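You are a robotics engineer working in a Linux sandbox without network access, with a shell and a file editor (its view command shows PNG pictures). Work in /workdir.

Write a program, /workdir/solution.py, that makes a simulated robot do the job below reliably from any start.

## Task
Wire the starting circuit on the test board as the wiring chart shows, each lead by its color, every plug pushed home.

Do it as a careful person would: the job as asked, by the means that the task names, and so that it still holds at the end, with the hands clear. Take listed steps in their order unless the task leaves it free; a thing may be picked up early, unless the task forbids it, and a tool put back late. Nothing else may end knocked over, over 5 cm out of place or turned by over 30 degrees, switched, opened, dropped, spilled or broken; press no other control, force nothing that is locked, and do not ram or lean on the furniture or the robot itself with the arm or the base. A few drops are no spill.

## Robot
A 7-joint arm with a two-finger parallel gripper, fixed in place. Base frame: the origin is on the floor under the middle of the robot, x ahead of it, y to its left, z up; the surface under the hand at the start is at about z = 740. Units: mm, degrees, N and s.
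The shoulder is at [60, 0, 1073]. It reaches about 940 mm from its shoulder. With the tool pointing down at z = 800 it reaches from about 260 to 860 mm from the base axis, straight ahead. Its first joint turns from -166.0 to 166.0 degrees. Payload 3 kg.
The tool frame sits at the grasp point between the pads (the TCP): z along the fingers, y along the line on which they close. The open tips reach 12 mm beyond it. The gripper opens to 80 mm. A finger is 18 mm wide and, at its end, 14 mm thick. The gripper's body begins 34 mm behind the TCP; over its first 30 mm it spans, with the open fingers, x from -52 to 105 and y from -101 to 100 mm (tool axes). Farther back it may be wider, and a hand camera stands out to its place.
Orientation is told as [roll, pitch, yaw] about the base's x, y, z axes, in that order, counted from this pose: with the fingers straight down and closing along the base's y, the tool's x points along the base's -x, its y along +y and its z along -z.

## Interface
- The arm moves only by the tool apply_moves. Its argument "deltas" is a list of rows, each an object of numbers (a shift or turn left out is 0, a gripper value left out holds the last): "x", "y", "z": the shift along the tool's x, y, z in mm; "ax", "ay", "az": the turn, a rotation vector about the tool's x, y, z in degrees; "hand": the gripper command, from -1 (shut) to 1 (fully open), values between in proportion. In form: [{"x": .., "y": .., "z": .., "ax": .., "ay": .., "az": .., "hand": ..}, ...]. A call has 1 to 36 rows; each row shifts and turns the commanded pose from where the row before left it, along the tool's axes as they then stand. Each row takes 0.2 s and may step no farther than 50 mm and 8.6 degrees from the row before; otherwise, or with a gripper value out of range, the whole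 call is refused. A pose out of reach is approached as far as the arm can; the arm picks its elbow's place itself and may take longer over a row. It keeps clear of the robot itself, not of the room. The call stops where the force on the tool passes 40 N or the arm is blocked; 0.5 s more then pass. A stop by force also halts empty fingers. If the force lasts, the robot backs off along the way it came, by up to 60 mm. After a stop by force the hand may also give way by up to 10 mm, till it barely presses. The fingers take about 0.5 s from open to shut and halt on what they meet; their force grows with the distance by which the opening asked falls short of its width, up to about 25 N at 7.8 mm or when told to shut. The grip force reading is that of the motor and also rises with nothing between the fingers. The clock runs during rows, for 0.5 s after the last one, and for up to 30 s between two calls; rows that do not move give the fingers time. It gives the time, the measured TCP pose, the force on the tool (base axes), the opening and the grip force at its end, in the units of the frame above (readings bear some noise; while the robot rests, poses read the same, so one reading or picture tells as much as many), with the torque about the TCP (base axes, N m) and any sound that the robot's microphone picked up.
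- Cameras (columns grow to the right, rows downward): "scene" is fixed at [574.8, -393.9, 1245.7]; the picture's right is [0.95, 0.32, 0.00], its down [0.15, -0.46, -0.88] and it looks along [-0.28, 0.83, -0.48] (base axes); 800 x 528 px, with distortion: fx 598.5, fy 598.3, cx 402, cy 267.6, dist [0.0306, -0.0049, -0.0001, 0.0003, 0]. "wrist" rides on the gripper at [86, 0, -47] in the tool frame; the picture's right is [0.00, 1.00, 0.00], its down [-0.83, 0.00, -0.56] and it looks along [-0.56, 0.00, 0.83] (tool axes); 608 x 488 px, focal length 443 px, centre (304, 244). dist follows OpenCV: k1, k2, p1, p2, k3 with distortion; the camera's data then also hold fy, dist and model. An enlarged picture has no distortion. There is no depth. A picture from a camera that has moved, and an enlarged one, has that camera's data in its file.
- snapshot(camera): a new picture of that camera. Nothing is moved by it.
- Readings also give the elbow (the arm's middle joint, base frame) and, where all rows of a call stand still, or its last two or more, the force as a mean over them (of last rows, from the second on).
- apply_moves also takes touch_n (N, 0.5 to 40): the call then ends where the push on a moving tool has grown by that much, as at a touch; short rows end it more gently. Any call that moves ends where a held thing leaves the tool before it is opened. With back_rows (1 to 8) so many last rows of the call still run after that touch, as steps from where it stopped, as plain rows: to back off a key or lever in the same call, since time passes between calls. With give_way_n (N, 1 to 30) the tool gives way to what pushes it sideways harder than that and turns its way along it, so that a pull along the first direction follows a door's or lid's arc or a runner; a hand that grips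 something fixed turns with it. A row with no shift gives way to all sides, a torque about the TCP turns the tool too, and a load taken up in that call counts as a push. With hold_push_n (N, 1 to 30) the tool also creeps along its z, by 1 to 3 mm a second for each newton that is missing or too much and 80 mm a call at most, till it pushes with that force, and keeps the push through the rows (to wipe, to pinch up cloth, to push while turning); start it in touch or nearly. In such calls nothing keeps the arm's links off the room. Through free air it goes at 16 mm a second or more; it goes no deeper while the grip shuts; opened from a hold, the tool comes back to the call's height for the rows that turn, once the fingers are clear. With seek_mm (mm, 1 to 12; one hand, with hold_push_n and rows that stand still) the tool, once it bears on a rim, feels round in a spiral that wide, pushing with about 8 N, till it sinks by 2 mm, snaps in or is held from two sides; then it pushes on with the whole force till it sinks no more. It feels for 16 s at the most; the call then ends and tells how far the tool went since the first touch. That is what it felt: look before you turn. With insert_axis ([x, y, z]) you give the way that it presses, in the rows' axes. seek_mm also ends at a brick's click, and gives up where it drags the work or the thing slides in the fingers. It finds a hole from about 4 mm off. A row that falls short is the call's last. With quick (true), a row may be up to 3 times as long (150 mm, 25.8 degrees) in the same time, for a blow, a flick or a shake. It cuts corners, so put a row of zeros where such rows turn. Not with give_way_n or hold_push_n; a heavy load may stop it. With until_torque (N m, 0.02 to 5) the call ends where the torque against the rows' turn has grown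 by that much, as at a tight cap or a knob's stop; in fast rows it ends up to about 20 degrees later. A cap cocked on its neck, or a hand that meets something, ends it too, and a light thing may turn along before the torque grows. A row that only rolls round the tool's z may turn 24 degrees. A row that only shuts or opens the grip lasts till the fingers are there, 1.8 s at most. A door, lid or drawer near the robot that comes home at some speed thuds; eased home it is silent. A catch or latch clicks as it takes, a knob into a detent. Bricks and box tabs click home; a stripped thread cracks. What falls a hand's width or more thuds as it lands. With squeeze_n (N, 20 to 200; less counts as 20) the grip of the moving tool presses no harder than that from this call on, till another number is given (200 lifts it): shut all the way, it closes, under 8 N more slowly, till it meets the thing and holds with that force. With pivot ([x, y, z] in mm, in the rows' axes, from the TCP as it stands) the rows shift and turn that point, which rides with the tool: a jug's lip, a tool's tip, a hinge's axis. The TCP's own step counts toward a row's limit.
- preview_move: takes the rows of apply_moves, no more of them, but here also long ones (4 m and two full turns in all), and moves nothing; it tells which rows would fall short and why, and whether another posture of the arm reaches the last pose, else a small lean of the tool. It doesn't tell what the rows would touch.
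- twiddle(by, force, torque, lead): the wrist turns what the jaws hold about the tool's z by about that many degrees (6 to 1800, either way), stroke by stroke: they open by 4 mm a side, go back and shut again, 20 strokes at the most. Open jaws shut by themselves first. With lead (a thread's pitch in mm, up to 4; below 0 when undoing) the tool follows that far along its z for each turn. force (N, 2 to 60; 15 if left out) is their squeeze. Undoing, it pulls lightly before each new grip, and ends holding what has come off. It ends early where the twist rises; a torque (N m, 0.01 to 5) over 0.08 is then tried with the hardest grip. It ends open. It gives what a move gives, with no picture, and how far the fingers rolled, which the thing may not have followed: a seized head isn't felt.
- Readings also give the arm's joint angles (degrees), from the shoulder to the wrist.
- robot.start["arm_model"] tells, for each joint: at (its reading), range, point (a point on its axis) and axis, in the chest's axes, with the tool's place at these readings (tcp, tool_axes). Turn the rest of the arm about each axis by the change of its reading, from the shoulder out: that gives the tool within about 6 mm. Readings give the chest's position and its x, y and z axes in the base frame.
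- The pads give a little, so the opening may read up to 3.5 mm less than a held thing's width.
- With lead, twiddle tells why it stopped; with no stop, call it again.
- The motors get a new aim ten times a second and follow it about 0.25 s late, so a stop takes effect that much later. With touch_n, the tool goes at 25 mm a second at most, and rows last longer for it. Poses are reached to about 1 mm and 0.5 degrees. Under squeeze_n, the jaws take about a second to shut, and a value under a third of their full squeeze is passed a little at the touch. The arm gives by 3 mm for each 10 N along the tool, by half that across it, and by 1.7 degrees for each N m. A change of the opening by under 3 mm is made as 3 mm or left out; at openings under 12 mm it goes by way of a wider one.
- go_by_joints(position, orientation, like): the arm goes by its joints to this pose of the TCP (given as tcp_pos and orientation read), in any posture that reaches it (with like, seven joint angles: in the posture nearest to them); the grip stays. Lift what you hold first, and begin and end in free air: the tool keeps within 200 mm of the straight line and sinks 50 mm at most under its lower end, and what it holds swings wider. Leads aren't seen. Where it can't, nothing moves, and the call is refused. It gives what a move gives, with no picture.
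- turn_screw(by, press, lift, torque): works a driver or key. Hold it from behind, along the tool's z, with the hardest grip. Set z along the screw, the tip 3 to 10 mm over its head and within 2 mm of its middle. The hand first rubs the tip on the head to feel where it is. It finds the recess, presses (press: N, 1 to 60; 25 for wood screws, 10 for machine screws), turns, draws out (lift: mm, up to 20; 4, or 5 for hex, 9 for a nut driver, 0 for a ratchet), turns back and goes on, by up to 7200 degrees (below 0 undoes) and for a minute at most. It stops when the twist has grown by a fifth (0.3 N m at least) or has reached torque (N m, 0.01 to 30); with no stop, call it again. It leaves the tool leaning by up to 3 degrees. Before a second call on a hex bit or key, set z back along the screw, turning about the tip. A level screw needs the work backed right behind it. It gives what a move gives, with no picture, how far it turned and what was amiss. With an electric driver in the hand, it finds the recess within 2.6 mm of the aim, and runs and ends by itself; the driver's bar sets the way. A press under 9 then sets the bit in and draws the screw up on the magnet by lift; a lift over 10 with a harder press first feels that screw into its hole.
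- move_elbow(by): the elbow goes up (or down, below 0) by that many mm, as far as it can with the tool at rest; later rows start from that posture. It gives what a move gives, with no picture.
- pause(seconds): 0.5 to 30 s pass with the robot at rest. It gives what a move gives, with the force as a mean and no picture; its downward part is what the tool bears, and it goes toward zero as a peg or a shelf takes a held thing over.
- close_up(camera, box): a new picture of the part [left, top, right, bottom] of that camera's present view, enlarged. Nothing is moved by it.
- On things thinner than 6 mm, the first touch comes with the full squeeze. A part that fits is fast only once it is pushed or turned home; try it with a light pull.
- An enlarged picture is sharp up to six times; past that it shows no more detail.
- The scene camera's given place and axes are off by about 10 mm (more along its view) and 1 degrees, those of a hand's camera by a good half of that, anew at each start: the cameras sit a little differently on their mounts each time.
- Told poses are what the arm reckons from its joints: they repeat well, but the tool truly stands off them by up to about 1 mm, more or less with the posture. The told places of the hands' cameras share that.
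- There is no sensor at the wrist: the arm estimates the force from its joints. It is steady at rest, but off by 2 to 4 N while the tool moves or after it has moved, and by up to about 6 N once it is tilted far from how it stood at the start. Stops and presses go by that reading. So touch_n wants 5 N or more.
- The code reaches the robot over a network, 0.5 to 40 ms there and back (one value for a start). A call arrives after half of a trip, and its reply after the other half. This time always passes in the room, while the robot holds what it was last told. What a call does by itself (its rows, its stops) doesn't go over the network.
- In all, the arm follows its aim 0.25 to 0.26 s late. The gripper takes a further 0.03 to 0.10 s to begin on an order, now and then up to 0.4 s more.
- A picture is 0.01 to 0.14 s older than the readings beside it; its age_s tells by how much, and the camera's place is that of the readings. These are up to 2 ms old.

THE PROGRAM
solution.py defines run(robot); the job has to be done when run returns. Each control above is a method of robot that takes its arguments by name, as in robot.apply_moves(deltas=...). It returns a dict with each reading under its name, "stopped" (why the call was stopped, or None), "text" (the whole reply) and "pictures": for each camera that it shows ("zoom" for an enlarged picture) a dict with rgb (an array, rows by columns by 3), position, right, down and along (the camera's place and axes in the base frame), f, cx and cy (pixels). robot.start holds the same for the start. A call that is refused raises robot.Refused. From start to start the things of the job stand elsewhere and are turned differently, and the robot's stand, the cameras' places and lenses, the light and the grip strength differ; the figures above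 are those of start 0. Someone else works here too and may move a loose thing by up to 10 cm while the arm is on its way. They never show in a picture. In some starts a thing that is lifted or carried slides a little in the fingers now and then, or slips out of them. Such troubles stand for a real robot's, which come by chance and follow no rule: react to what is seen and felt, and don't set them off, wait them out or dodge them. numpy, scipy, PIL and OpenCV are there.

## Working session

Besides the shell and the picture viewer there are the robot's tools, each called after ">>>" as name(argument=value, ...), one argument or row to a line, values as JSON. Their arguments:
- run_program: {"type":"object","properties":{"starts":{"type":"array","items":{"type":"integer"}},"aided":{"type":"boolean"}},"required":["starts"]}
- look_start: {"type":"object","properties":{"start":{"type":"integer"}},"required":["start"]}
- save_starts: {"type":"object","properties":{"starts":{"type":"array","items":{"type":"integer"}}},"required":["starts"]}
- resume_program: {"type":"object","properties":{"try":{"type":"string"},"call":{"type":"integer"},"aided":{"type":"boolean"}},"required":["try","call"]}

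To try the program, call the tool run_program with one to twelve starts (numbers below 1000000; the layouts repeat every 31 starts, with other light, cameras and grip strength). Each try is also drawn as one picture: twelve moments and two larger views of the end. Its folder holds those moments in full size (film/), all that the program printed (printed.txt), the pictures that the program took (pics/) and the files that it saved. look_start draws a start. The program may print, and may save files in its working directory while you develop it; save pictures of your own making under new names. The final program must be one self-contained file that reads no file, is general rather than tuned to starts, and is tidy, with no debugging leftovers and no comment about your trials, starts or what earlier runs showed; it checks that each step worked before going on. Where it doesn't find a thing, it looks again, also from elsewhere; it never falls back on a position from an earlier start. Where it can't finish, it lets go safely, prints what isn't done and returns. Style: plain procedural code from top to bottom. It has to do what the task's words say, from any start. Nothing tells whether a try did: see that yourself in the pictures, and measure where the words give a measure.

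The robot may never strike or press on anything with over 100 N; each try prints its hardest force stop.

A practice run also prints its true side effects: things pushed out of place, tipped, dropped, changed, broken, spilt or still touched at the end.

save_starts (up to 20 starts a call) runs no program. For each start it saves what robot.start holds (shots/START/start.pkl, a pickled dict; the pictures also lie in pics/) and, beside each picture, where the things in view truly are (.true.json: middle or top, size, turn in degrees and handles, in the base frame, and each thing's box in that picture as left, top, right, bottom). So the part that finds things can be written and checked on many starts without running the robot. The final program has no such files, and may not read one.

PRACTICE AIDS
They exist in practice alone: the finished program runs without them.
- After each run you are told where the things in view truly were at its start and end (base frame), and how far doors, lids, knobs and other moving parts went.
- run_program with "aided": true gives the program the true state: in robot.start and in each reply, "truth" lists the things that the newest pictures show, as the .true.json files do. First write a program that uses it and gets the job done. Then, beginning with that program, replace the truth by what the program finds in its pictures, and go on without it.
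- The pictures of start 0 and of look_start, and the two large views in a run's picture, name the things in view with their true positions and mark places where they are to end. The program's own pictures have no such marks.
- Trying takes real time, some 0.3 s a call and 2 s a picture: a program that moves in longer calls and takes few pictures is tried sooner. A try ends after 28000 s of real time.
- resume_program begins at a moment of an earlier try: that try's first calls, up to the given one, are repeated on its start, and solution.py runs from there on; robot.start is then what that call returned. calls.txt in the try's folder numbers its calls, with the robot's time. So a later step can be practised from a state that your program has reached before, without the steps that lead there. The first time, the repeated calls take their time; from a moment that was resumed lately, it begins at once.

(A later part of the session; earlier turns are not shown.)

```bash
cd /workdir && sed -n 1350,1680p solution.py
```

```text
        score, hold = high if high[0] > low[0] + 0.03 and low[0] < 0.94 else low
        if score > 0.7 and hold[0] > 15.5 and push_home(job, socket, heading, hold):
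            job["seated"][socket] = heading
            return True
    if holding(job):
        shift(job, (hover[0][2] - tool_pose(job)[0][2]) * UP, step=6)
    else:
        let_go(job)
    return False


def let_go(job):
    """Opens and draws the hand back, out from under the cable, before it rises.

    If a cable holds the hand back, the hand leans over forward so that the cable slides off it.
    """
    set_grip(job, 23)
    (position, heading, tilt), back = tool_state(job), -tool_pose(job)[1][:, 2]
    chart = [chart_solid(job["chart"])]
    length = next((length for length in (125, 105, 85)
                   if min(room_at(job, chart, position + length * back, heading, tilt, 23)) > 8), 60)
    swing, clear = swing_of(position, heading, tilt), (position + length * back, heading, tilt)
    for away, aside in ((80, 0), (60, 50), (60, -50), (20, 0)):
        height = max(clear[0][2], job["board"][2] + CRUISE + 30)
        top = headed_like(clear, np.append(clear[0][:2], height), max(clear[2], -20))
        if move(job, clear, top, step=12, touch_n=9) or not job["reading"]["stopped"]:
            break
        clear = swung(position + spin(heading) @ [away, aside, 60], swing, 45)
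        move(job, (position + 50 * back, heading, tilt), clear, step=12)
    if tool_pose(job)[0][2] < top[0][2] - 10:
        rise(job, top)


def lay_aside(job, colour, grip, near):
    """Lays the lead in the hand out straight on a free part of the bench."""
    job["loose"][colour] = []
    plan = plan_laying(job, colour, grip, near)
    if plan is None:
        shift(job, (job["board"][2] + 15 - tool_pose(job)[0][2]) * UP, step=5, touch_n=8)
        let_go(job)
        return
    landing, spot = plan
    job["tried"].append(spot[:3])
    job["loose"][colour], place = [spot], grasp_of(job, spot, grip)
    if hang(job) and carry(job, landing):
        move(job, raised(place, 80), step=18)
    put_down(job, raised(place, 2))


def clear_lead(job, colour, plugs):
    """Takes a loose lead in any way there is room for, and lays it where a plug can be taken for plugging in."""
    plate = [board_solid(job["board"], PLATE)]
    for plug in sorted(plugs, key=lambda plug: -distance_to(plate, plug[None, :3])[0]):
        for grip in usable_grips(job, plug, MOVING, -1.0)[:1]:
            if take(job, colour, plug, grip):
                lay_aside(job, colour, squared(grip), plug[:3])
            return True
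    grip = take_cable(job, colour)
    if grip:
        lay_aside(job, colour, grip, tool_pose(job)[0])
    return grip is not None


def seat_first(job, colour, plan):
    """Plugs in the held plug of a lead that is free at its other end, and leaves that end in its lane."""
    socket, heading, lane = plan
    spot = lane_spot(job, socket, lane, LANE)
    job["loose"][colour], job["lane"] = [spot], lane
    hover = seat_pose(job, socket, heading, NOMINAL_HOLD, HOVER)
    if hang(job) and lay_lead(job, hover, lane) and insert(job, socket, heading):
        let_go(job)
    elif holding(job):
        job["balked"].append((socket, heading))
        lay_aside(job, colour, PLUGGING, spot[:3])


def seat_second(job, colour, plug, anchor):
    """Plugs in the free plug of a lead whose other plug is seated; if that fails, lays it back."""
    socket = next(name for name in job["circuit"][colour] if name != anchor)
    values = heading_values(job, socket, job["seated"])
    grasp = take(job, colour, plug) if values else None
    if grasp is None:
        return
    # The cable falls away from the hand, and is out of the way in front of the board.
    onward = bearing(np.subtract(SOCKETS[socket], SOCKETS[anchor]))
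    behind = 4 * toward(job["board"][3] + 90) + 2 * toward(job["board"][3] + onward)
    heading, job["lane"] = max(values, key=lambda heading: values[heading] + behind @ toward(heading)), None
    hover = seat_pose(job, socket, heading, NOMINAL_HOLD, HOVER)
    way = carry_over(job, grasp, anchor, hover)
    if way:
        raise_elbow(job)
        if move(job, raised(hover, 45), step=22) and insert(job, socket, heading):
            let_go(job)
        elif holding(job):
            job["balked"].append((socket, heading))
            move(job, raised(hover, 45), *way[::-1], step=22)
    if socket not in job["seated"] and holding(job):
        put_down(job, raised(grasp, 2))
        job["loose"][colour] = [plug]


def unplug(job, socket):
    """Pulls a seated plug out, gripped as it was put in; True if the hand then holds it."""
    seat = seat_pose(job, socket, job["seated"][socket], NOMINAL_HOLD)
    behind = seat[0] - 60 * attitude(*seat[1:])[:, 2], *seat[1:]
    if travel(job, behind, opening=27) and move(job, seat, step=8):
        set_grip(job, 0)
        if holding(job) and shift(job, HOVER * UP, step=4) and holding(job):
            del job["seated"][socket]
            job["popped"] = False
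            return True
    let_go(job)
    return False


def start_over(job, colour, socket):
    """Pulls a lead's only seated plug out and lays the lead anew."""
    if unplug(job, socket):
        job["failed"] += [] if job["lane"] is None else [(socket, job["lane"])]
        plan = plan_lead(job, colour)
        if plan:
            seat_first(job, colour, plan)
        else:
            lay_aside(job, colour, PLUGGING, tool_pose(job)[0])


def empty_sockets(job, colour):
    return [name for name in job["circuit"][colour] if name not in job["seated"]]


def wire(job, colour):
    """Plugs in both ends of a lead, looking afresh before each step; stops early if a plug is heard to pop out."""
    job["tried"], job["missed"], job["lane"], stalled = [], [], None, 0
    for _ in range(12):
        empty = empty_sockets(job, colour)
        if not empty or job["popped"]:
            return
        anchor = next((name for name in job["circuit"][colour] if name not in empty), None)
        goal = from_board(job["board"], SOCKETS[empty[0]])
        seen = survey(job, colour, len(empty))
        seen.sort(key=lambda sight: sight[1] + 0.02 * np.linalg.norm(sight[0][:3] - goal))
        ready = [plug for plug, blocked in seen if blocked < 15 and usable_grips(job, plug, [PLUGGING])]
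        stalled = stalled + 1 if anchor else 0
        if anchor and ready and stalled < 6:
            seat_second(job, colour, ready[0], anchor)
        elif anchor:
            plan = plan_shift(job, seen[0][0], anchor) if seen and stalled < 4 else None
            if plan:
                shift_plug(job, colour, seen[0][0], *plan)
            else:
                start_over(job, colour, anchor)
                stalled = 0
        elif ready:
            plan = plan_lead(job, colour)
            if plan is None:
                return
            if take(job, colour, ready[0]):
                seat_first(job, colour, plan)
        elif not clear_lead(job, colour, [plug for plug, _ in seen]):
            return


# ---------------------------------------------------------------- checking the board

def socket_views(job):
    """For each socket that was filled, enlarged slanting views of it from several sides."""
    views = {name: [] for name in job["seated"]}
    for side in (-140, -90, -40, 30, 100):
        swing = wrap(job["board"][3] + side - bearing(job["board"]) - 180, 45)
        goals = (viewpoint(job, from_board(job["board"], [0, 0, 50]), 310, swing, tilt) for tilt in (-15, -8, 0))
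        goal = next((goal for goal in goals if min(room_at(job, fixed_solids(job), *goal, 80)) > 8), None)
        if goal is None or not travel(job, goal, opening=80):
            continue
        whole = photograph(job)
        for name in views:
            pixel = project(whole, from_board(job["board"], SOCKETS[name]) + 18 * UP)
            if np.all((pixel > [61, 49]) & (pixel < [547, 439])):
                views[name].append(photograph(job, [*(pixel - [60, 48]), *(pixel + [60, 48])], steady=True))
    return views


def standing_outline(eye, foot, yaw):
    """Points on the outline of an upright plug's body as eye sees it, and their outward directions."""
    axes, half, points, normals = spin(yaw), np.array([4.5, 4.5, BODY / 2 - 1.5]), [], []
    sight = (eye - foot - BODY / 2 * UP) @ axes
    for edge, one, other in ((0, 1, 2), (1, 2, 0), (2, 0, 1)):
        for side in (-1, 1):
            middle = np.zeros(3)
            middle[[one, other]] = side * np.sign(sight[[one, other]]) * [1, -1] * half[[one, other]]
            normal = np.cross(np.eye(3)[edge], sight)
            normal *= np.sign(normal @ middle) / np.linalg.norm(normal)
            points += [middle + 1.5 * normal + share * half[edge] * np.eye(3)[edge] for share in np.linspace(-1, 1, 10)]
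            normals += [normal] * 10
    return foot + BODY / 2 * UP + np.array(points) @ axes.T, np.array(normals) @ axes.T


def fit_standing(job, socket, views):
    """How the plug in a socket stands: (how sharply its outline shows, its height above home, its yaw)."""
    foot = from_board(job["board"], SOCKETS[socket])
    images = [cv2.GaussianBlur(log_colours(view), (0, 0), 1.2) for view in views]

    def scores(poses):
        """A pose is the shift of the body's foot, its yaw, and how far its top leans along x and y."""
        yaws, which = np.unique(poses[:, 3], return_inverse=True)
        total = -0.02 * (poses[:, :2] ** 2).sum(1)
        for view, image in zip(views, images):
            outlines = np.array([standing_outline(view["eye"], foot, yaw) for yaw in yaws])
            points, normals = outlines[which, 0], outlines[which, 1]
            points += poses[:, None, :3] + (points[..., 2:] - foot[2]) / BODY * (poses[:, None, 4:] @ np.eye(3)[:2])
            steps = np.linalg.norm(edge_steps(view, image, points, normals, 0.35), axis=2)
            total += np.sqrt(np.minimum(steps / 0.6, 1.0)).mean(1) / len(views)
        return total

    leans = [(0, 0)] + [0.9 * toward(turn)[:2] for turn in range(0, 360, 60)]
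    levels = [np.array([(0, 0, height, yaw, *lean) for yaw in range(0, 90, 6) for lean in leans])
              for height in np.arange(-1, 12, 0.5)]
    starts = np.array([poses[scores(poses).argmax()] for poses in levels])
    score, pose = climb_best(scores, starts, 4, [0.3, 0.3, 0.3, 3, 0.4, 0.4], 8)
    return score, pose[2], pose[3]


def press(job, socket, yaw, twists):
    """Grips a seated plug from above and pushes it home; gives how far it sank, or None if there is no plug.

    The closing fingers and then the hand each turn it by one of the twists, which takes a corner off a cable under it.
    """
    solids = fixed_solids(dict(job, seated=[name for name in job["seated"] if name != socket]))
    top = from_board(job["board"], SOCKETS[socket]) + (BODY + 1) * UP

    def value(heading, twist):
        rooms = [room_at(job, solids, top, heading + turn, 0.0, 24) for turn in {0, twist}]
        fingers, hand, margin = np.min(rooms, axis=0)
        askew = abs(wrap(4 * (heading - twist - yaw))) / 4
        return min(2 * fingers, hand, margin - 3, 14) + 0.05 * min(hand, margin, 40) - (0.3 if twist else 0.1) * askew

    options = [(yaw + turn, twist) for turn in range(0, 360, 6) for twist in twists]
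    heading, twist = max(options, key=lambda option: value(*option))
    goal, sunk = (top, heading, 0.0), PIN
    if travel(job, raised(goal, 120), opening=24) and move(job, raised(goal, 6), step=8) and settle(job, goal):
        set_grip(job, 0)
        sunk = push_further(job) if holding(job) else None
        if twist and holding(job) and send(job, [{"az": -twist / 6}] * 6):
            sunk += push_further(job)
    let_go(job)
    return sunk


def check_board(job):
    """Looks at every plug that was put in, presses those that stand high and strikes off those that are out.

    Gives the sockets whose plugs it could not confirm to be home.
    """
    pressed, doubtful = {}, []
    for attempt in range(5):
        job["popped"] = False
        seen = {name: fit_standing(job, name, views) if views else (0.0, 0.0, 0.0)
                for name, views in socket_views(job).items()}
        clear = {name: height for name, (score, height, _) in seen.items() if score > 0.65}
        level = np.clip(np.percentile(list(clear.values()) or [0], 35), -0.2, 0.6)
        firm = [name for name, sunk in pressed.items() if sunk < 1.5]
        doubtful = [name for name in seen
                    if (clear[name] - level > (1.4 if name in firm else 1.0) if name in clear else name not in firm)]
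        if not doubtful or attempt == 4:
            break
        for name in doubtful:
            yaw = seen[name][2] if name in clear else job["seated"][name]
            pressed[name] = press(job, name, yaw, (-24, 24) if name in pressed else (0,))
            if pressed[name] is None:
                del job["seated"][name], pressed[name]
    return doubtful


# ---------------------------------------------------------------- the job

def new_job(robot):
    """What is known of the robot and the room; the board, the chart and the circuit are added once found."""
    start = robot.start
    job = {
        "robot": robot, "reading": start,
        "heard": "", "popped": False,  # sounds since the last push began; whether a plug was heard to come out
        "mount": np.zeros(6),  # correction to the wrist camera's place
        "map": {name: np.zeros(MAP.shape[:2], bool) for name in ("wood", *COLOURS)},
        "top": np.zeros(MAP.shape[:2], bool),  # cells of the map where the bench top has been seen
        "loose": {colour: [] for colour in COLOURS},  # plugs on the bench
        "seated": {},  # filled sockets, each with the hand's heading there
        "balked": [], "failed": [],  # headings and lanes that did not work, each with its socket
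        "missed": [], "tried": [], "lane": None,  # for the lead at hand: missed grips, spots used, and its lane
    }
    job["shoulder"] = np.add(start["chest position"], start["arm_model"]["point"][0])
    job["limits"] = np.array(start["arm_model"]["range"])
    position, axes = tool_pose(job)
    wrist = start["pictures"]["wrist"]
    job["eye"], job["gaze"] = axes.T @ (wrist["position"] - position), axes.T @ wrist["along"]
    return job


def wire_all(job):
    """Wires lead after lead and checks the board; gives the sockets whose plugs may not be home."""
    for station in from_board(job["board"], STATIONS[:3]):
        view = look_down(job, station, 450)
        if view is not None:
            map_bench(job, view, bench_maps(job, view))
    failures, doubtful = dict.fromkeys(COLOURS, 0), None
    for _ in range(20):
        todo = [colour for colour in job["circuit"] if empty_sockets(job, colour) and failures[colour] < 3]
        if todo and not job["popped"]:
            colour, doubtful = min(todo, key=failures.get), None
            wire(job, colour)
            failures[colour] += bool(empty_sockets(job, colour)) and not job["popped"]
        elif doubtful is None or job["popped"]:
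            doubtful = check_board(job)
        else:
            break
    return list(job["seated"]) if doubtful is None else doubtful


def run(robot):
    job = new_job(robot)
    if not (locate_board(job) and locate_chart(job)):
        print("Nothing is wired: the board or the chart was not found.")
        return
    doubtful = wire_all(job)
    state = tool_state(job)
    rise(job, headed_like(state, np.append(state[0][:2], job["board"][2] + 340), 0.0))
    empty = [name for name in SOCKETS if name not in job["seated"]]
    if empty or doubtful:
        print("Not done. Empty sockets:", ", ".join(empty) or "none")
        print("Plugs that may not be home:", ", ".join(doubtful) or "none")
    else:
        print("All five leads are wired and every plug is home.")
```

```bash
cd /workdir && diff <(cat tmp/src_043pre/*.py) <(cat src/*.py) | head -500
```

```text
3,4c3,6
< Each plug is taken from the bench with the hand leaning over its cable, turned
< upright, and pushed into its socket until it snaps.  Units: mm, degrees, N.
---
> The wrist camera measures the board and reads the wiring chart.  Each plug is taken
> from the bench with the hand leaning over its cable, turned upright, and pushed into
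> its socket until it snaps.  At the end every plug is looked at, and pressed or put in
> again if it is not home.  Units: mm, degrees, N.
9c11,12
< about the closing line (above 0: camera side raised).
---
> about the closing line (above 0: camera side raised).  A goal or pose of the hand
> is (position, heading, tilt).
48,49c51,53
< MOVING = [(turn + skew, tilt) for skew, tilt in ((0, 0), (0, 22), (-18, 0), (18, 0), (0, -20), (0, 36), (-18, 22), (18, 22))
<           for turn in (0, 180)]  # grips for laying a lead elsewhere
---
> MOVING = [(turn + skew, tilt)  # grips for laying a lead elsewhere
>           for skew, tilt in ((0, 0), (0, 22), (-18, 0), (18, 0), (0, -20), (0, 36), (-18, 22), (18, 22))
>           for turn in (0, 180)]
98c102
< # ---------------------------------------------------------------- geometry
---
> # ---------------------------------------------------------------- geometry and pictures
178,179d181
< # ---------------------------------------------------------------- finding the board
< 
183a186,210
> def edge_steps(view, image, points, normals, gap):
>     """By how much the image differs between gap inside and gap outside each point of an outline."""
>     return sample(image, project(view, points - gap * normals)) - sample(image, project(view, points + gap * normals))
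> 
> 
> def climb(scores, start, steps, rounds):
>     """Pattern search for the top of a function that scores many points at once: (score, point)."""
>     moves = np.stack(np.meshgrid(*[[0, -step, step] if step else [0] for step in steps]), -1).reshape(-1, len(steps))
>     best, size = np.array(start, float), 1.0
>     for _ in range(rounds):
>         values = scores(best + size * moves)
>         best = best + size * moves[values.argmax()]
>         size *= 0.5 if values.argmax() == 0 else 1.0
>         if size < 0.05:
>             break
>     return float(values.max()), best
> 
> 
> def climb_best(scores, starts, count, steps, rounds=30):
>     """The highest top reached from the count best of the starts."""
>     chosen = starts[np.argsort(-scores(starts), kind="stable")[:count]]
>     return max((climb(scores, start, steps, rounds) for start in chosen), key=lambda top: top[0])
> 
> # ---------------------------------------------------------------- finding the board
> 
212a240
>     in_reach = (distance > 300) & (distance < 800) & (maps[0] + maps[-1] + maps[-2] > 0)
215c243
<         allowed = (np.abs(wrap(facing - yaw)) < 60) & (distance > 300) & (distance < 800) & (maps[0] + maps[-1] + maps[-2] > 0)
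---
>         allowed = (np.abs(wrap(facing - yaw)) < 60) & in_reach
442,443c470
<     near = np.linalg.norm((goal[0] - position)[:2]) < 25 and abs(wrap(goal[1] - heading)) < 15 and abs(goal[2] - tilt) < 15
<     if near:
---
>     if np.linalg.norm((goal[0] - position)[:2]) < 25 and max(abs(wrap(goal[1] - heading)), abs(goal[2] - tilt)) < 15:
526,528c553,556
<     responses = [cv2.matchTemplate(ramp(tone - np.percentile(tone, 30), 0.05, full).astype(np.float32), kernel, cv2.TM_CCORR)
<                  for tone, full in ((patch[..., 0] - patch[..., 2], 0.6), (patch.mean(2), 0.8))]
<     return responses[0] if responses[0].max() > 0.4 else responses[1]
---
>     tones = [ramp(tone - np.percentile(tone, 30), 0.05, full).astype(np.float32)
>              for tone, full in ((patch[..., 0] - patch[..., 2], 0.6), (patch.mean(2), 0.8))]
>     brass, glare = (cv2.matchTemplate(tone, kernel, cv2.TM_CCORR) for tone in tones)
>     return brass if brass.max() > 0.4 else glare
542c570
<     """Sightings (view, socket, pixel) of the rings, all of them shifted alike by up to half, with the camera so much nearer."""
---
>     """Sightings (view, socket, pixel) of the rings, all shifted alike by up to half, with the camera so much nearer."""
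545,546c573,574
<     votes = sum(cv2.GaussianBlur(cv2.dilate(np.maximum(ring_response(view, place, half, 0.5), 0) ** 2, np.ones((7, 7))), (0, 0), 2)
<                 for place in places.values())
---
>     responses = [np.maximum(ring_response(view, place, half, 0.5), 0) ** 2 for place in places.values()]
>     votes = sum(cv2.GaussianBlur(cv2.dilate(response, np.ones((7, 7))), (0, 0), 2) for response in responses)
553c581,584
<     """Fits the board's pose and the wrist camera's mount to the sightings; the bench is at height, give or take doubt."""
---
>     """Fits the board's pose and the wrist camera's mount to the sightings; gives the error that is left.
> 
>     The bench is taken to be at height, give or take doubt.
>     """
556c587,588
<                 * np.linalg.norm(view["eye"] - job["board"][:3]) / view["f"] / 0.4 for view, name, pixel in job["sightings"]]
---
>                 * np.linalg.norm(view["eye"] - job["board"][:3]) / view["f"] / 0.4
>                 for view, name, pixel in job["sightings"]]
559c591,592
<     fit = least_squares(misses, np.append(job["board"], job["mount"]), loss="soft_l1", x_scale=[1, 1, 1, .3, 1, 1, 1, .2, .2, .2])
---
>     fit = least_squares(misses, np.append(job["board"], job["mount"]), loss="soft_l1",
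>                         x_scale=[1, 1, 1, .3, 1, 1, 1, .2, .2, .2])
591c624,625
<             job["sightings"] += max((sight_rings(job, views[-1], 30, nearer) for nearer in (0, -12, 12, -24, 24, -36, 36)), key=len)
---
>             choices = [sight_rings(job, views[-1], 30, nearer) for nearer in (0, -12, 12, -24, 24, -36, 36)]
>             job["sightings"] += max(choices, key=len)
594,595c628,629
<             error = fit_board(job, BENCH_Z, 3)
<             dbg("rings", len(job["sightings"]), error, job["board"], job["mount"])  # DBG
---
>             fit_board(job, BENCH_Z, 3)
>             dbg("rings", len(job["sightings"]), job["board"], job["mount"])  # DBG
618c652,653
<         inner, outer = (sample(paper, project(view, feet[:, None] + outline @ spin(yaw).T), np.nan) for outline in outlines)
---
>         inner, outer = (sample(paper, project(view, feet[:, None] + outline @ spin(yaw).T), np.nan)
>                         for outline in outlines)
655a691
> # The map of the bench is a grid in the board frame; the stations are the places that the camera looks at.
658c694,695
< STATIONS = [(-330, -60, 0), (330, -60, 0), (0, -120, 0), (-330, 140, 0), (330, 140, 0), (0, 100, 0), (-540, -60, 0), (540, -60, 0)]
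---
> STATIONS = [(-330, -60, 0), (330, -60, 0), (0, -120, 0), (-330, 140, 0), (330, 140, 0), (0, 100, 0),
>             (-540, -60, 0), (540, -60, 0)]
673c710,711
<     maps["black"], maps["white"] = np.maximum(neutral * ramp(light, 0.05, -0.15), dark), neutral * ramp(light, 0.05, 0.25)
---
>     maps["black"] = np.maximum(neutral * ramp(light, 0.05, -0.15), dark)
>     maps["white"] = neutral * ramp(light, 0.05, 0.25)
692,694c730,732
<     """A plug is (x, y, z, heading, rise): the middle of its body and the way its pin points."""
<     heading, rise = np.radians(plug[..., 3]), np.radians(plug[..., 4])
<     return np.stack([np.cos(heading) * np.cos(rise), np.sin(heading) * np.cos(rise), np.sin(rise)], -1)
---
>     """A plug is (x, y, z, heading, slope): the middle of its body and the way its pin points."""
>     heading, slope = np.radians(plug[..., 3]), np.radians(plug[..., 4])
>     return np.stack([np.cos(heading) * np.cos(slope), np.sin(heading) * np.cos(slope), np.sin(slope)], -1)
697a736
>     """How well each of the plugs matches a colour map."""
706,718d744
< def climb(scores, start, steps, rounds=30):
<     """Pattern search for the top of a function that scores many points at once."""
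<     moves = np.stack(np.meshgrid(*[[0, -step, step] if step else [0] for step in steps]), -1).reshape(-1, len(steps))
<     best, size = np.array(start, float), 1.0
<     for _ in range(rounds):
<         values = scores(best + size * moves)
<         best = best + size * moves[values.argmax()]
<         size *= 0.5 if values.argmax() == 0 else 1.0
<         if size < 0.05:
<             break
<     return float(values.max()), best
< 
< 
743,744c769,771
<     solid = cv2.GaussianBlur(sample(maps[colour], project(view, grid)), (0, 0), 2.6) * sample(maps["open"], project(view, grid))
<     solid *= cv2.blur(sample(maps["wood"], project(view, grid)), (25, 25)) > 0.2
---
>     pixels = project(view, grid)
>     solid = cv2.GaussianBlur(sample(maps[colour], pixels), (0, 0), 2.6) * sample(maps["open"], pixels)
>     solid *= cv2.blur(sample(maps["wood"], pixels), (25, 25)) > 0.2
746,747c773,775
<     turns = np.array([[*(slide * toward(heading)), heading, 0] for heading in range(0, 360, 12) for slide in (-6, -3, 0, 3, 6)])
<     fits, kept = [], []
---
>     turns = np.array([[*(slide * toward(heading)), heading, 0]
>                       for heading in range(0, 360, 12) for slide in (-6, -3, 0, 3, 6)])
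>     matches, kept = [], []
750,751c778
<         start = starts[plug_scores(view, maps[colour], starts).argmax()]
<         score, plug = climb(lambda plugs: plug_scores(view, maps[colour], plugs), start, [1.5, 1.5, 0, 5, 0])
---
>         score, plug = climb_best(lambda plugs: plug_scores(view, maps[colour], plugs), starts, 1, [1.5, 1.5, 0, 5, 0])
753,754c780,781
<         fits.append((score - 0.6 * sample(maps[colour], beside_pin).mean(), plug))
<     for score, plug in sorted(fits, key=lambda fit: -fit[0]):
---
>         matches.append((score - 0.6 * sample(maps[colour], beside_pin).mean(), plug))
>     for score, plug in sorted(matches, key=lambda match: -match[0]):
764,765c791,792
<     """The area of cables across the plug and where the finger tips go down beside it, in square mm; those near by count a little."""
<     points = round_plug(plug, np.arange(-22, 30), np.arange(-27, 28))
---
>     """The area of cables across the plug and where the finger tips go down beside it; those near by count a little."""
>     pixels = project(view, round_plug(plug, np.arange(-22, 30), np.arange(-27, 28)))
767,768c794,795
<     others = np.maximum.reduce([maps[name] for name in COLOURS if name != colour and {name, colour} != {"black", "white"}])
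<     own, others = (sample(image * maps["open"], project(view, points)) > 0.6 for image in (maps[colour], others))
---
>     others = [maps[name] for name in COLOURS if name != colour and {name, colour} != {"black", "white"}]
>     own, others = (sample(image * maps["open"], pixels) > 0.6 for image in (maps[colour], np.maximum.reduce(others)))
774c801
< def chart_bench(job, view, maps):
---
> def map_bench(job, view, maps):
800c827
<         seen += [(plug, in_the_way(view, maps, colour, plug)) for plug in chart_bench(job, view, maps)[colour]
---
>         seen += [(plug, in_the_way(view, maps, colour, plug)) for plug in map_bench(job, view, maps)[colour]
807d833
< 
819c845
<     """A plug's pose, with its height and rise, from its outline in two close views: (score, plug)."""
---
>     """A plug's pose, with its height and slope, from its outline in two close views: (score, plug)."""
831,835c857,861
<             inner, outer = (sample(image, project(view, plugs[:, None, :3]
<                                                   + (along + gap * out_along + 4.5 * np.outer(slant, on_end))[..., None] * axes[:, None]
<                                                   + (across + gap * out_across + np.outer(half, on_side))[..., None] * sides[:, None]))
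<                             for gap in (-0.6, 0.6))
<             steps = np.where(along > 14, np.maximum((inner - outer) @ [0.3, 1.0], 0), np.linalg.norm(inner - outer, axis=2))
---
>             points = (plugs[:, None, :3] + (along + 4.5 * np.outer(slant, on_end))[..., None] * axes[:, None]
>                       + (across + np.outer(half, on_side))[..., None] * sides[:, None])
>             normals = out_along[:, None] * axes[:, None] + out_across[:, None] * sides[:, None]
>             step = edge_steps(view, image, points, normals, 0.6)
>             steps = np.where(along > 14, np.maximum(step @ [0.3, 1.0], 0), np.linalg.norm(step, axis=2))
840,842c866,869
<     starts = np.array([[*(plug[:3] + lift * sight + slide * toward(plug[3])), plug[3] + turn, rise] for lift in range(-2, 15, 2)
<                        for slide in (-2, -1, 0, 1, 2) for turn in (-2, 0, 2) for rise in range(-30, 21, 5)])
<     return max((climb(scores, start, [0.4, 0.4, 1, 1, 2.5]) for start in starts[np.argsort(-scores(starts))[:3]]), key=lambda fit: fit[0])
---
>     starts = np.array([[*(plug[:3] + lift * sight + slide * toward(plug[3])), plug[3] + turn, slope]
>                        for lift in range(-2, 15, 2) for slide in (-2, -1, 0, 1, 2)
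>                        for turn in (-2, 0, 2) for slope in range(-30, 21, 5)])
>     return climb_best(scores, starts, 3, [0.4, 0.4, 1, 1, 2.5])
853c880,881
<                            for across, weight in ((-1, 0.5), (1, 0.5), (-5, -0.5), (5, -0.5))) for view, image in zip(views, images)], axis=0)
---
>                            for across, weight in ((-1, 0.5), (1, 0.5), (-5, -0.5), (5, -0.5)))
>                        for view, image in zip(views, images)], axis=0)
856,857c884,885
<                        for across in np.arange(-12, 12.1, 1) for lift in range(-4, 21, 3) for turn in range(-24, 25, 6)])
<     return climb(scores, starts[scores(starts).argmax()], [0.5, 0.5, 1.5, 3, 0])
---
>                        for across in range(-12, 13) for lift in range(-4, 21, 3) for turn in range(-24, 25, 6)])
>     return climb_best(scores, starts, 1, [0.5, 0.5, 1.5, 3, 0])
878c906
<     rows += [(PIN - 2 + 2 * np.cos(a), 2 * np.sin(a), 0, np.cos(a), np.sin(a)) for a in np.radians(np.arange(5, 96, 10))]
---
>     rows += [(PIN - 2 + 2 * cos, 2 * sin, 0, cos, sin) for cos, sin, _ in map(toward, range(5, 96, 10))]
893c921,924
<         root, tip = np.moveaxis(held_points(holds, np.array([(0, 0, 0), (PIN, 0, 0)])) @ axes.T + position, 1, 0)
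---
>         def placed(points):
>             return held_points(holds, points) @ axes.T + position
> 
>         root, tip = np.moveaxis(placed(np.array([(0, 0, 0), (PIN, 0, 0)])), 1, 0)
896,897c927,928
<         inner, outer = (sample(image, project(view, held_points(holds, points + side * normals) @ axes.T + position)) for side in (-gap, gap))
<         scores = np.sqrt(np.minimum(np.linalg.norm(inner - outer, axis=2) / (0.2 + 1.33 * gap), 1.0)).mean(1)
---
>         steps = edge_steps(view, image, placed(points), placed(points + normals) - placed(points), gap)
>         scores = np.sqrt(np.minimum(np.linalg.norm(steps, axis=2) / (0.2 + 1.33 * gap), 1.0)).mean(1)
901,903c932,936
<     straight = best_of(NOMINAL_HOLD + [(along, across, 0, 0) for along in np.arange(-9, 10, 0.2) for across in np.arange(-2, 2.1, 0.2)], 0.35)
<     pitched = best_of(straight[1] + [(along, across, 0, pitch) for along in np.arange(-2.5, 2.6, 0.12) for across in (-0.1, 0, 0.1)
<                                      for pitch in range(-16, 23, 2)], 0.15)
---
>     slid = [(along, across, 0, 0) for along in np.arange(-9, 10, 0.2) for across in np.arange(-2, 2.1, 0.2)]
>     straight = best_of(NOMINAL_HOLD + slid, 0.35)
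>     tipped = [(along, across, 0, pitch) for along in np.arange(-2.5, 2.6, 0.12) for across in (-0.1, 0, 0.1)
>               for pitch in range(-16, 23, 2)]
>     pitched = best_of(straight[1] + tipped, 0.15)
916c949
<     and no farther than the plug's rise asks; otherwise the finger tips stay above any cable."""
---
>     and no farther than the plug's slope asks; otherwise the finger tips stay above any cable."""
995c1028
<     """Where a plug that is moved to each spot comes to rest: its cable takes back half of a stretch and most of a turn."""
---
>     """Where a plug laid at each spot comes to rest: its cable takes back half of a stretch and most of a turn."""
1004c1037
<     """For the free plug of a lead that is seated in socket: a grip, and a spot where it could be taken for plugging in; or None."""
---
>     """For the free plug of a lead seated in socket: a grip, and a spot where it could be taken for plugging in."""
1010c1043,1044
<     cost = np.linalg.norm(spots[:, :3] - plug[:3], axis=1) + 1.2 * np.abs(wrap(spots[:, 3] - plug[3])) + 1.5 * np.maximum(bend - 45, 0)
---
>     cost = np.linalg.norm(spots[:, :3] - plug[:3], axis=1) + 1.2 * np.abs(wrap(spots[:, 3] - plug[3]))
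>     cost += 1.5 * np.maximum(bend - 45, 0)
1017c1051,1052
<             if (spare_after is None or fits(job, solids, grasp_of(job, rest), spare_after)) and fits(job, solids, grasp_of(job, spot), spare):
---
>             if ((spare_after is None or fits(job, solids, grasp_of(job, rest), spare_after))
>                     and fits(job, solids, grasp_of(job, spot), spare)):
1033,1035c1068,1072
<     cost = (0.3 * np.linalg.norm(spots[:, :3] - near, axis=1) + 6 * np.maximum(110 - map_at(job, edge_distances(job), lines).min(1), 0)
<             + 8 * np.maximum(50 - map_at(job, room, lines), 0).mean(1) + 1000 * inside(PLATE, to_board(job["board"], lines), 50).any(1)
<             + 5 * np.maximum(120 - distance_to([chart_solid(job["chart"])], lines[:, -1]), 0))
---
>     cost = 0.3 * np.linalg.norm(spots[:, :3] - near, axis=1)
>     cost += 6 * np.maximum(110 - map_at(job, edge_distances(job), lines).min(1), 0)
>     cost += 8 * np.maximum(50 - map_at(job, room, lines), 0).mean(1)
>     cost += 1000 * inside(PLATE, to_board(job["board"], lines), 50).any(1)
>     cost += 5 * np.maximum(120 - distance_to([chart_solid(job["chart"])], lines[:, -1]), 0)
1040c1077,1078
<         if fits(job, solids, grasp_of(job, spots[index]), 12) and fits(job, solids, place, 5) and posture(job, *landing)[1] > 5:
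---
>         if (fits(job, solids, grasp_of(job, spots[index]), 12) and fits(job, solids, place, 5)
>                 and posture(job, *landing)[1] > 5):
1059c1097,1098
<             options.append((value - abs(np.linalg.norm(ahead) - 60) / 40, np.append(point, [heading + 180 * (ahead @ toward(heading) < 0), 0])))
---
>             stretch = np.append(point, [heading + 180 * (ahead @ toward(heading) < 0), 0])
>             options.append((value - abs(np.linalg.norm(ahead) - 60) / 40, stretch))
1086a1126
>     """A plug on the bench that points away from a socket, in the direction lane."""
1092c1132,1133
<     return headed_like(hover, np.append(hover[0][:2], job["board"][2] + HANG) + (LANE + 45) * toward(lane) + 60 * toward(hover[1]), 0.0)
---
>     above = np.append(hover[0][:2], job["board"][2] + HANG)
>     return headed_like(hover, above + (LANE + 45) * toward(lane) + 60 * toward(hover[1]), 0.0)
1098,1099c1139,1140
<     others = dict(job, seated=[*job["seated"], socket], loose={name: plugs for name, plugs in job["loose"].items() if name != colour})
<     solids = fixed_solids(others) + loose_solids(others, np.zeros(5))
---
>     later = dict(job, seated=[*job["seated"], socket], loose={**job["loose"], colour: []})
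>     solids = fixed_solids(later) + loose_solids(later, np.zeros(5))
1104c1145,1146
<         if edge < 30 or inside(PLATE, to_board(job["board"], strip), 5).any() or distance_to([chart_solid(job["chart"])], strip[15]).min() < 110:
---
>         if (edge < 30 or inside(PLATE, to_board(job["board"], strip), 5).any()
>                 or distance_to([chart_solid(job["chart"])], strip[15]).min() < 110):
1106,1107c1148,1149
<         _, hand, margin = np.mean([np.clip(room_at(job, solids, *grasp_of(job, lane_spot(job, socket, lane, LANE + off)), 27), -5, 20)
<                                    for off in (-30, 0, 20)], axis=0)
---
>         grasps = [grasp_of(job, lane_spot(job, socket, lane, LANE + off)) for off in (-30, 0, 20)]
>         _, hand, margin = np.mean([np.clip(room_at(job, solids, *grasp, 27), -5, 20) for grasp in grasps], axis=0)
1123c1165,1166
<             options += [(value + min(room, 13) + 0.2 * room + min(later, 12) + 0.12 * min(abs(wrap(heading - lane)), 90), first, heading, lane)
---
>             worth = min(room, 13) + 0.2 * room + min(later, 12)
>             options += [(worth + value + 0.12 * min(abs(wrap(heading - lane)), 90), first, heading, lane)
1125,1127c1168,1171
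<     return next(((socket, heading, lane) for _, socket, heading, lane in sorted(options, reverse=True)
<                  if posture(job, *landing_pose(job, seat_pose(job, socket, heading, NOMINAL_HOLD), lane))[1] > 5), None)
< 
---
>     for _, socket, heading, lane in sorted(options, reverse=True):
>         if posture(job, *landing_pose(job, seat_pose(job, socket, heading, NOMINAL_HOLD), lane))[1] > 5:
>             return socket, heading, lane
>     return None
1147c1191,1192
<     if not travel(job, max(sides, key=lambda side: min(room_at(job, fixed_solids(job), *side, opening))), opening=opening):
---
>     side = max(sides, key=lambda side: min(room_at(job, fixed_solids(job), *side, opening)))
>     if not travel(job, side, opening=opening):
1182c1227
<                 job["loose"][colour] = [other for other in job["loose"][colour] if np.linalg.norm(other[:3] - plug[:3]) > 8]
---
>                 job["loose"][colour] = [old for old in job["loose"][colour] if np.linalg.norm(old[:3] - plug[:3]) > 8]
1233c1278,1279
<     return move(job, (position + 50 * UP, heading, tilt), swung(top - (HANG - 250) * UP, swing, 0.2 * tilt), swung(top, swing, 0), step=25)
---
>     midway = swung(top - (HANG - 250) * UP, swing, 0.2 * tilt)
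>     return move(job, (position + 50 * UP, heading, tilt), midway, swung(top, swing, 0), step=25)
1252c1298
<     far = anchor * [1, 1, 0] + np.clip(np.linalg.norm((grasp[0] - anchor)[:2]), 215, 260) * out + job["board"][2] * UP
---
>     far = np.append(anchor[:2], job["board"][2]) + np.clip(np.linalg.norm((grasp[0] - anchor)[:2]), 215, 260) * out
1257c1303,1304
<             swung(root + (radius + 20) * 0.707 * (out + UP), swing, 15), swung(root + radius * UP, swing, 0), headed_like(hover, top, 0)]
---
>             swung(root + (radius + 20) * 0.707 * (out + UP), swing, 15), swung(root + radius * UP, swing, 0),
>             headed_like(hover, top, 0)]
1279c1326
< IN_HAND = [244, 278, 404, 438]
---
> IN_HAND = [244, 278, 404, 438]  # the part of the wrist picture that shows a held plug
1297c1344,1345
<         if "snap" in job["heard"] or not done or depth() > PIN + 4 or depth() < rim + (2.3 if count else 0.6) or jammed and not sides:
---
>         on_rim = depth() < rim + (2.3 if count else 0.6)
>         if "snap" in job["heard"] or not done or depth() > PIN + 4 or on_rim or jammed and not sides:
1335c1383,1384
<     belief = np.exp(-0.5 * ((along + 0.6 + 0.45 * hold[3]) / 1.6) ** 2) + 0.2 * np.exp(-0.5 * ((along + 0.9 + 0.2 * hold[3]) / 3.6) ** 2)
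---
>     belief = np.exp(-0.5 * ((along + 0.6 + 0.45 * hold[3]) / 1.6) ** 2)
>     belief += 0.2 * np.exp(-0.5 * ((along + 0.9 + 0.2 * hold[3]) / 3.6) ** 2)
1381a1431
>     chart = [chart_solid(job["chart"])]
1383c1433
<                    if min(room_at(job, [chart_solid(job["chart"])], position + length * back, heading, tilt, 23)) > 8), 60)
---
>                    if min(room_at(job, chart, position + length * back, heading, tilt, 23)) > 8), 60)
1386c1436,1437
<         top = headed_like(clear, np.append(clear[0][:2], max(clear[0][2], job["board"][2] + CRUISE + 30)), max(clear[2], -20))
---
>         height = max(clear[0][2], job["board"][2] + CRUISE + 30)
>         top = headed_like(clear, np.append(clear[0][:2], height), max(clear[2], -20))
1415c1466
<     """Takes a loose lead in whatever way there is room for, and lays it where a plug can be taken for plugging in."""
---
>     """Takes a loose lead in any way there is room for, and lays it where a plug can be taken for plugging in."""
1434c1485,1486
<     if hang(job) and lay_lead(job, seat_pose(job, socket, heading, NOMINAL_HOLD, HOVER), lane) and insert(job, socket, heading):
---
>     hover = seat_pose(job, socket, heading, NOMINAL_HOLD, HOVER)
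>     if hang(job) and lay_lead(job, hover, lane) and insert(job, socket, heading):
1449c1501,1502
<     behind = 4 * toward(job["board"][3] + 90) + 2 * toward(job["board"][3] + bearing(np.subtract(SOCKETS[socket], SOCKETS[anchor])))
---
>     onward = bearing(np.subtract(SOCKETS[socket], SOCKETS[anchor]))
>     behind = 4 * toward(job["board"][3] + 90) + 2 * toward(job["board"][3] + onward)
1498c1551
<     """Plugs in both ends of a lead; stops early if a plug is heard to pop out."""
---
>     """Plugs in both ends of a lead, looking afresh before each step; stops early if a plug is heard to pop out."""
1506c1559,1560
<         seen = sorted(survey(job, colour, len(empty)), key=lambda sight: sight[1] + 0.02 * np.linalg.norm(sight[0][:3] - goal))
---
>         seen = survey(job, colour, len(empty))
>         seen.sort(key=lambda sight: sight[1] + 0.02 * np.linalg.norm(sight[0][:3] - goal))
1551c1605
<     """Points on the ends of an upright plug's body and on its sides as eye sees them, and their outward directions."""
---
>     """Points on the outline of an upright plug's body as eye sees it, and their outward directions."""
1575c1629,1630
<             points, normals = np.moveaxis([standing_outline(view["eye"], foot, yaw) for yaw in yaws], 1, 0)[:, which]
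---
>             outlines = np.array([standing_outline(view["eye"], foot, yaw) for yaw in yaws])
>             points, normals = outlines[which, 0], outlines[which, 1]
1577,1578c1632,1633
<             inner, outer = (sample(image, project(view, points + gap * normals)) for gap in (-0.35, 0.35))
<             total += np.sqrt(np.minimum(np.linalg.norm(inner - outer, axis=2) / 0.6, 1.0)).mean(1) / len(views)
---
>             steps = np.linalg.norm(edge_steps(view, image, points, normals, 0.35), axis=2)
>             total += np.sqrt(np.minimum(steps / 0.6, 1.0)).mean(1) / len(views)
1582c1637,1638
<     levels = [np.array([(0, 0, height, yaw, *lean) for yaw in range(0, 90, 6) for lean in leans]) for height in np.arange(-1, 12, 0.5)]
---
>     levels = [np.array([(0, 0, height, yaw, *lean) for yaw in range(0, 90, 6) for lean in leans])
>               for height in np.arange(-1, 12, 0.5)]
1584,1585c1640
<     score, pose = max((climb(scores, start, [0.3, 0.3, 0.3, 3, 0.4, 0.4], 8) for start in starts[np.argsort(-scores(starts))[:4]]),
<                       key=lambda fit: fit[0])
---
>     score, pose = climb_best(scores, starts, 4, [0.3, 0.3, 0.3, 3, 0.4, 0.4], 8)
1598c1653,1654
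<         fingers, hand, margin = np.min([room_at(job, solids, top, heading + turn, 0.0, 24) for turn in {0, twist}], axis=0)
---
>         rooms = [room_at(job, solids, top, heading + turn, 0.0, 24) for turn in {0, twist}]
>         fingers, hand, margin = np.min(rooms, axis=0)
1602c1658,1659
<     heading, twist = max(((yaw + turn, twist) for turn in range(0, 360, 6) for twist in twists), key=lambda option: value(*option))
---
>     options = [(yaw + turn, twist) for turn in range(0, 360, 6) for twist in twists]
>     heading, twist = max(options, key=lambda option: value(*option))
1623c1680,1681
<         seen = {name: fit_standing(job, name, views) if views else (0.0, 0.0, 0.0) for name, views in socket_views(job).items()}
---
>         seen = {name: fit_standing(job, name, views) if views else (0.0, 0.0, 0.0)
>                 for name, views in socket_views(job).items()}
1642a1701
>     """What is known of the robot and the room; the board, the chart and the circuit are added once found."""
1644,1646c1703,1713
<     job = {"robot": robot, "reading": start, "heard": "", "popped": False, "mount": np.zeros(6), "seated": {}, "failed": [], "balked": [], "missed": [], "tried": [],
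<            "loose": {colour: [] for colour in COLOURS}, "top": np.zeros(MAP.shape[:2], bool),
<            "map": {name: np.zeros(MAP.shape[:2], bool) for name in ("wood", *COLOURS)}}
---
>     job = {
>         "robot": robot, "reading": start,
>         "heard": "", "popped": False,  # sounds since the last push began; whether a plug was heard to come out
>         "mount": np.zeros(6),  # correction to the wrist camera's place
>         "map": {name: np.zeros(MAP.shape[:2], bool) for name in ("wood", *COLOURS)},
>         "top": np.zeros(MAP.shape[:2], bool),  # cells of the map where the bench top has been seen
>         "loose": {colour: [] for colour in COLOURS},  # plugs on the bench
>         "seated": {},  # filled sockets, each with the hand's heading there
>         "balked": [], "failed": [],  # headings and lanes that did not work, each with its socket
>         "missed": [], "tried": [], "lane": None,  # for the lead at hand: missed grips, spots used, and its lane
>     }
1660c1727
<             chart_bench(job, view, bench_maps(job, view))
---
>             map_bench(job, view, bench_maps(job, view))
1686c1753,1754
<         print("Not done. Empty sockets:", ", ".join(empty) or "none", "- plugs that may not be home:", ", ".join(doubtful) or "none")
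---
>         print("Not done. Empty sockets:", ", ".join(empty) or "none")
>         print("Plugs that may not be home:", ", ".join(doubtful) or "none")
```

```bash
cd /workdir && cat src/15_dbg.py; ls runs/042_start62 | head -20; ls runs/042_start62 | wc -l; cat res.py; grep -n "DBG" src/*.py | wc -l
```

```text
import gzip, pickle, time  # DBG
DBG = {"n": 0, "log": open("log.txt", "w")}  # DBG
def dbg(*a):  # DBG
    print(*[np.round(x, 2).tolist() if isinstance(x, (np.ndarray, float, np.floating)) else x for x in a], file=DBG["log"], flush=True)  # DBG
def dbg_move(job, rows, options):  # DBG
    r = job["reading"]; p, h, t = tool_state(job)  # DBG
    dbg("   mv t=%.1f n=%d" % (r["t"], len(rows)), np.round(to_board(job["board"], p) if "board" in job else p, 1), "sw %.0f tilt %.0f" % (swing_of(p, h, t), t), "F", r["force"], "w", r["grip_width"], np.round(r["joint angles"]).astype(int).tolist(), r.get("heard", ""), (r["stopped"] or "")[:90])  # DBG
    if job["seated"] and len(rows) > 2: dbg_truth(job)  # DBG
def dbg_truth(job, show=False):  # DBG
    if "truth" not in job["robot"].start: return  # DBG
    T = job["robot"].snapshot(camera="scene")["truth"]  # DBG
    old = DBG.setdefault("z", {})  # DBG
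    for x in T:  # DBG
        if "chart" in x["name"]:  # DBG
            if np.linalg.norm(np.subtract(DBG.setdefault("chart", x["centre"]), x["centre"])) > 2: dbg("CHART MOVED", DBG["chart"], x["centre"]); DBG["chart"] = x["centre"]  # DBG
    for name in job["seated"]:  # DBG
        colour = next(c for c in COLOURS if name in job["circuit"][c]); home = from_board(job["board"], SOCKETS[name]); home[2] = 740 + SOCKETS[name][2] + 7.5  # DBG
        x = min((x for x in T if colour in x["name"] and "plug" in x["name"]), key=lambda x: np.linalg.norm(x["centre"] - home), default=None)  # DBG
        if x is None or np.linalg.norm(x["centre"] - home) > 38:  # DBG
            if show: dbg("TRUE", name, "unseen")  # DBG
            continue  # DBG
        z = (x["centre"][2] + sum(x["foot_top_z"])) / 3 - home[2]  # DBG
        if show: dbg("TRUE", name, z, x["yaw"], x.get("tilt"))  # DBG
        elif abs(z - old.get(name, 0)) > 0.9: dbg("LIFT", name, z); old[name] = z; dbg_scene(job, "lift " + name)  # DBG
def dbg_picture(job, picture):  # DBG
    DBG["n"] += 1  # DBG
    truth = None  # DBG
    gzip.open("v%03d.pkl" % DBG["n"], "wb", 1).write(pickle.dumps(dict(pic={k: v for k, v in picture.items() if k != "rgb"}, reading={k: v for k, v in job["reading"].items() if k != "pictures"}, job={k: v for k, v in job.items() if k in ("board", "mount", "chart", "circuit", "seated", "loose", "grasp", "shoulder", "limits", "map", "top")})))  # DBG
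    cv2.imwrite("v%03d.png" % DBG["n"], picture["rgb"][..., ::-1])  # DBG
    dbg("   pic", DBG["n"])  # DBG
def dbg_scene(job, label):  # DBG
    if "scene" not in DBG:  # DBG
        view = make_view(job["robot"].start["pictures"]["scene"])  # DBG
        px = project(view, from_board(job["board"], [(u, v, z) for u in (-400, 400) for v in (-150, 100) for z in (0, 300)]))  # DBG
        DBG["scene"] = [int(max(0, px[:, 0].min())), int(max(0, px[:, 1].min())), int(min(799, px[:, 0].max())), int(min(527, px[:, 1].max()))]  # DBG
    DBG["s"] = DBG.get("s", 0) + 1  # DBG
    im = job["robot"].close_up(camera="scene", box=DBG["scene"])["pictures"]["zoom"]["rgb"][..., ::-1].copy()  # DBG
    cv2.putText(im, "%d %s" % (DBG["s"], label), (8, 28), 0, 0.9, (255, 255, 0), 2)  # DBG
    cv2.imwrite("s%03d.jpg" % DBG["s"], im)  # DBG
    dbg("   scene", DBG["s"], label)  # DBG
calls.txt
film
film.png
log.txt
pics
printed.txt
s001.jpg
s002.jpg
s003.jpg
s004.jpg
s005.jpg
s006.jpg
s007.jpg
s008.jpg
s009.jpg
s010.jpg
s011.jpg
s012.jpg
s013.jpg
s014.jpg
379
# res.py RUN : one line per start from the log
import glob,sys,re,collections
for d in sorted(glob.glob(f'runs/{sys.argv[1]}_start*'),key=lambda d:int(d.split('start')[1])):
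    L=open(d+'/log.txt').read(); out=[]; seen=''
    for l in L.split('\n'):
        if l.startswith('== wire'): out.append(' '+l.split()[2][0].upper()+('0' if "] [] t" in l else ''))
        elif l.startswith('probe'): out.append('!' if 'snap' in l else '.' if float(re.findall(r'-?\d+\.\d+',l)[2])>9 else 'j')
        elif l.startswith('shift'): out.append('N' if 'None' in l else 's')
        elif l.startswith('aside'): out.append('A' if 'None' not in l else '[noplace]')
        elif l.startswith('LIFT') and 'from above' not in seen: out.append('{'+l[5:].replace('SOLENOID ','')+'}')
        elif l.startswith('REFUSED'): out.append('[REFUSED]')
        elif l.startswith('CHART'): out.append('[CHART]')
        elif l.startswith('from above'): seen='from above'
        elif l.startswith('hooked'): out.append('[hook]')
        elif l.startswith('snag'): out.append('[snag]')
        elif l.startswith('check'): out.append(' C')
        elif l.startswith('pressed'): out.append('('+l[8:].strip().replace('SOLENOID ','').rsplit(' ',1)[0]+')')
        elif l.startswith('regrip'): out.append('r')
        elif l.startswith('further') and 'from above' not in seen: out.append('+%.0f'%float(l.split()[1]) if 'snap' in l else '+no')
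        elif l.startswith('unplug'): out.append('U')
        elif l.startswith('cable'): out.append('c')
        elif l.startswith('take: not'): out.append('?')
        elif l.startswith('take: miss'): out.append('m')
        elif l.startswith('hold') and float(l.split()[1])<=0.7: out.append('h')
        elif l.startswith('   mv'):
            if ' pop' in l: out.append('[pop]')
            if 'thud' in l: out.append('[thud]')
            m=re.search(r'(stopped|fell|left).*',l)
            if m: out.append('['+('F' if 'force' in m[0] else 'lost' if 'leav' in m[0] or 'left' in m[0] or 'held' in m[0] else m[0][:40])+']')
    print(d.split('start')[1].rjust(3),''.join(out),open(d+'/printed.txt').read().strip()[-80:].replace('All five leads are wired and every plug is home.','OK'))
80
```

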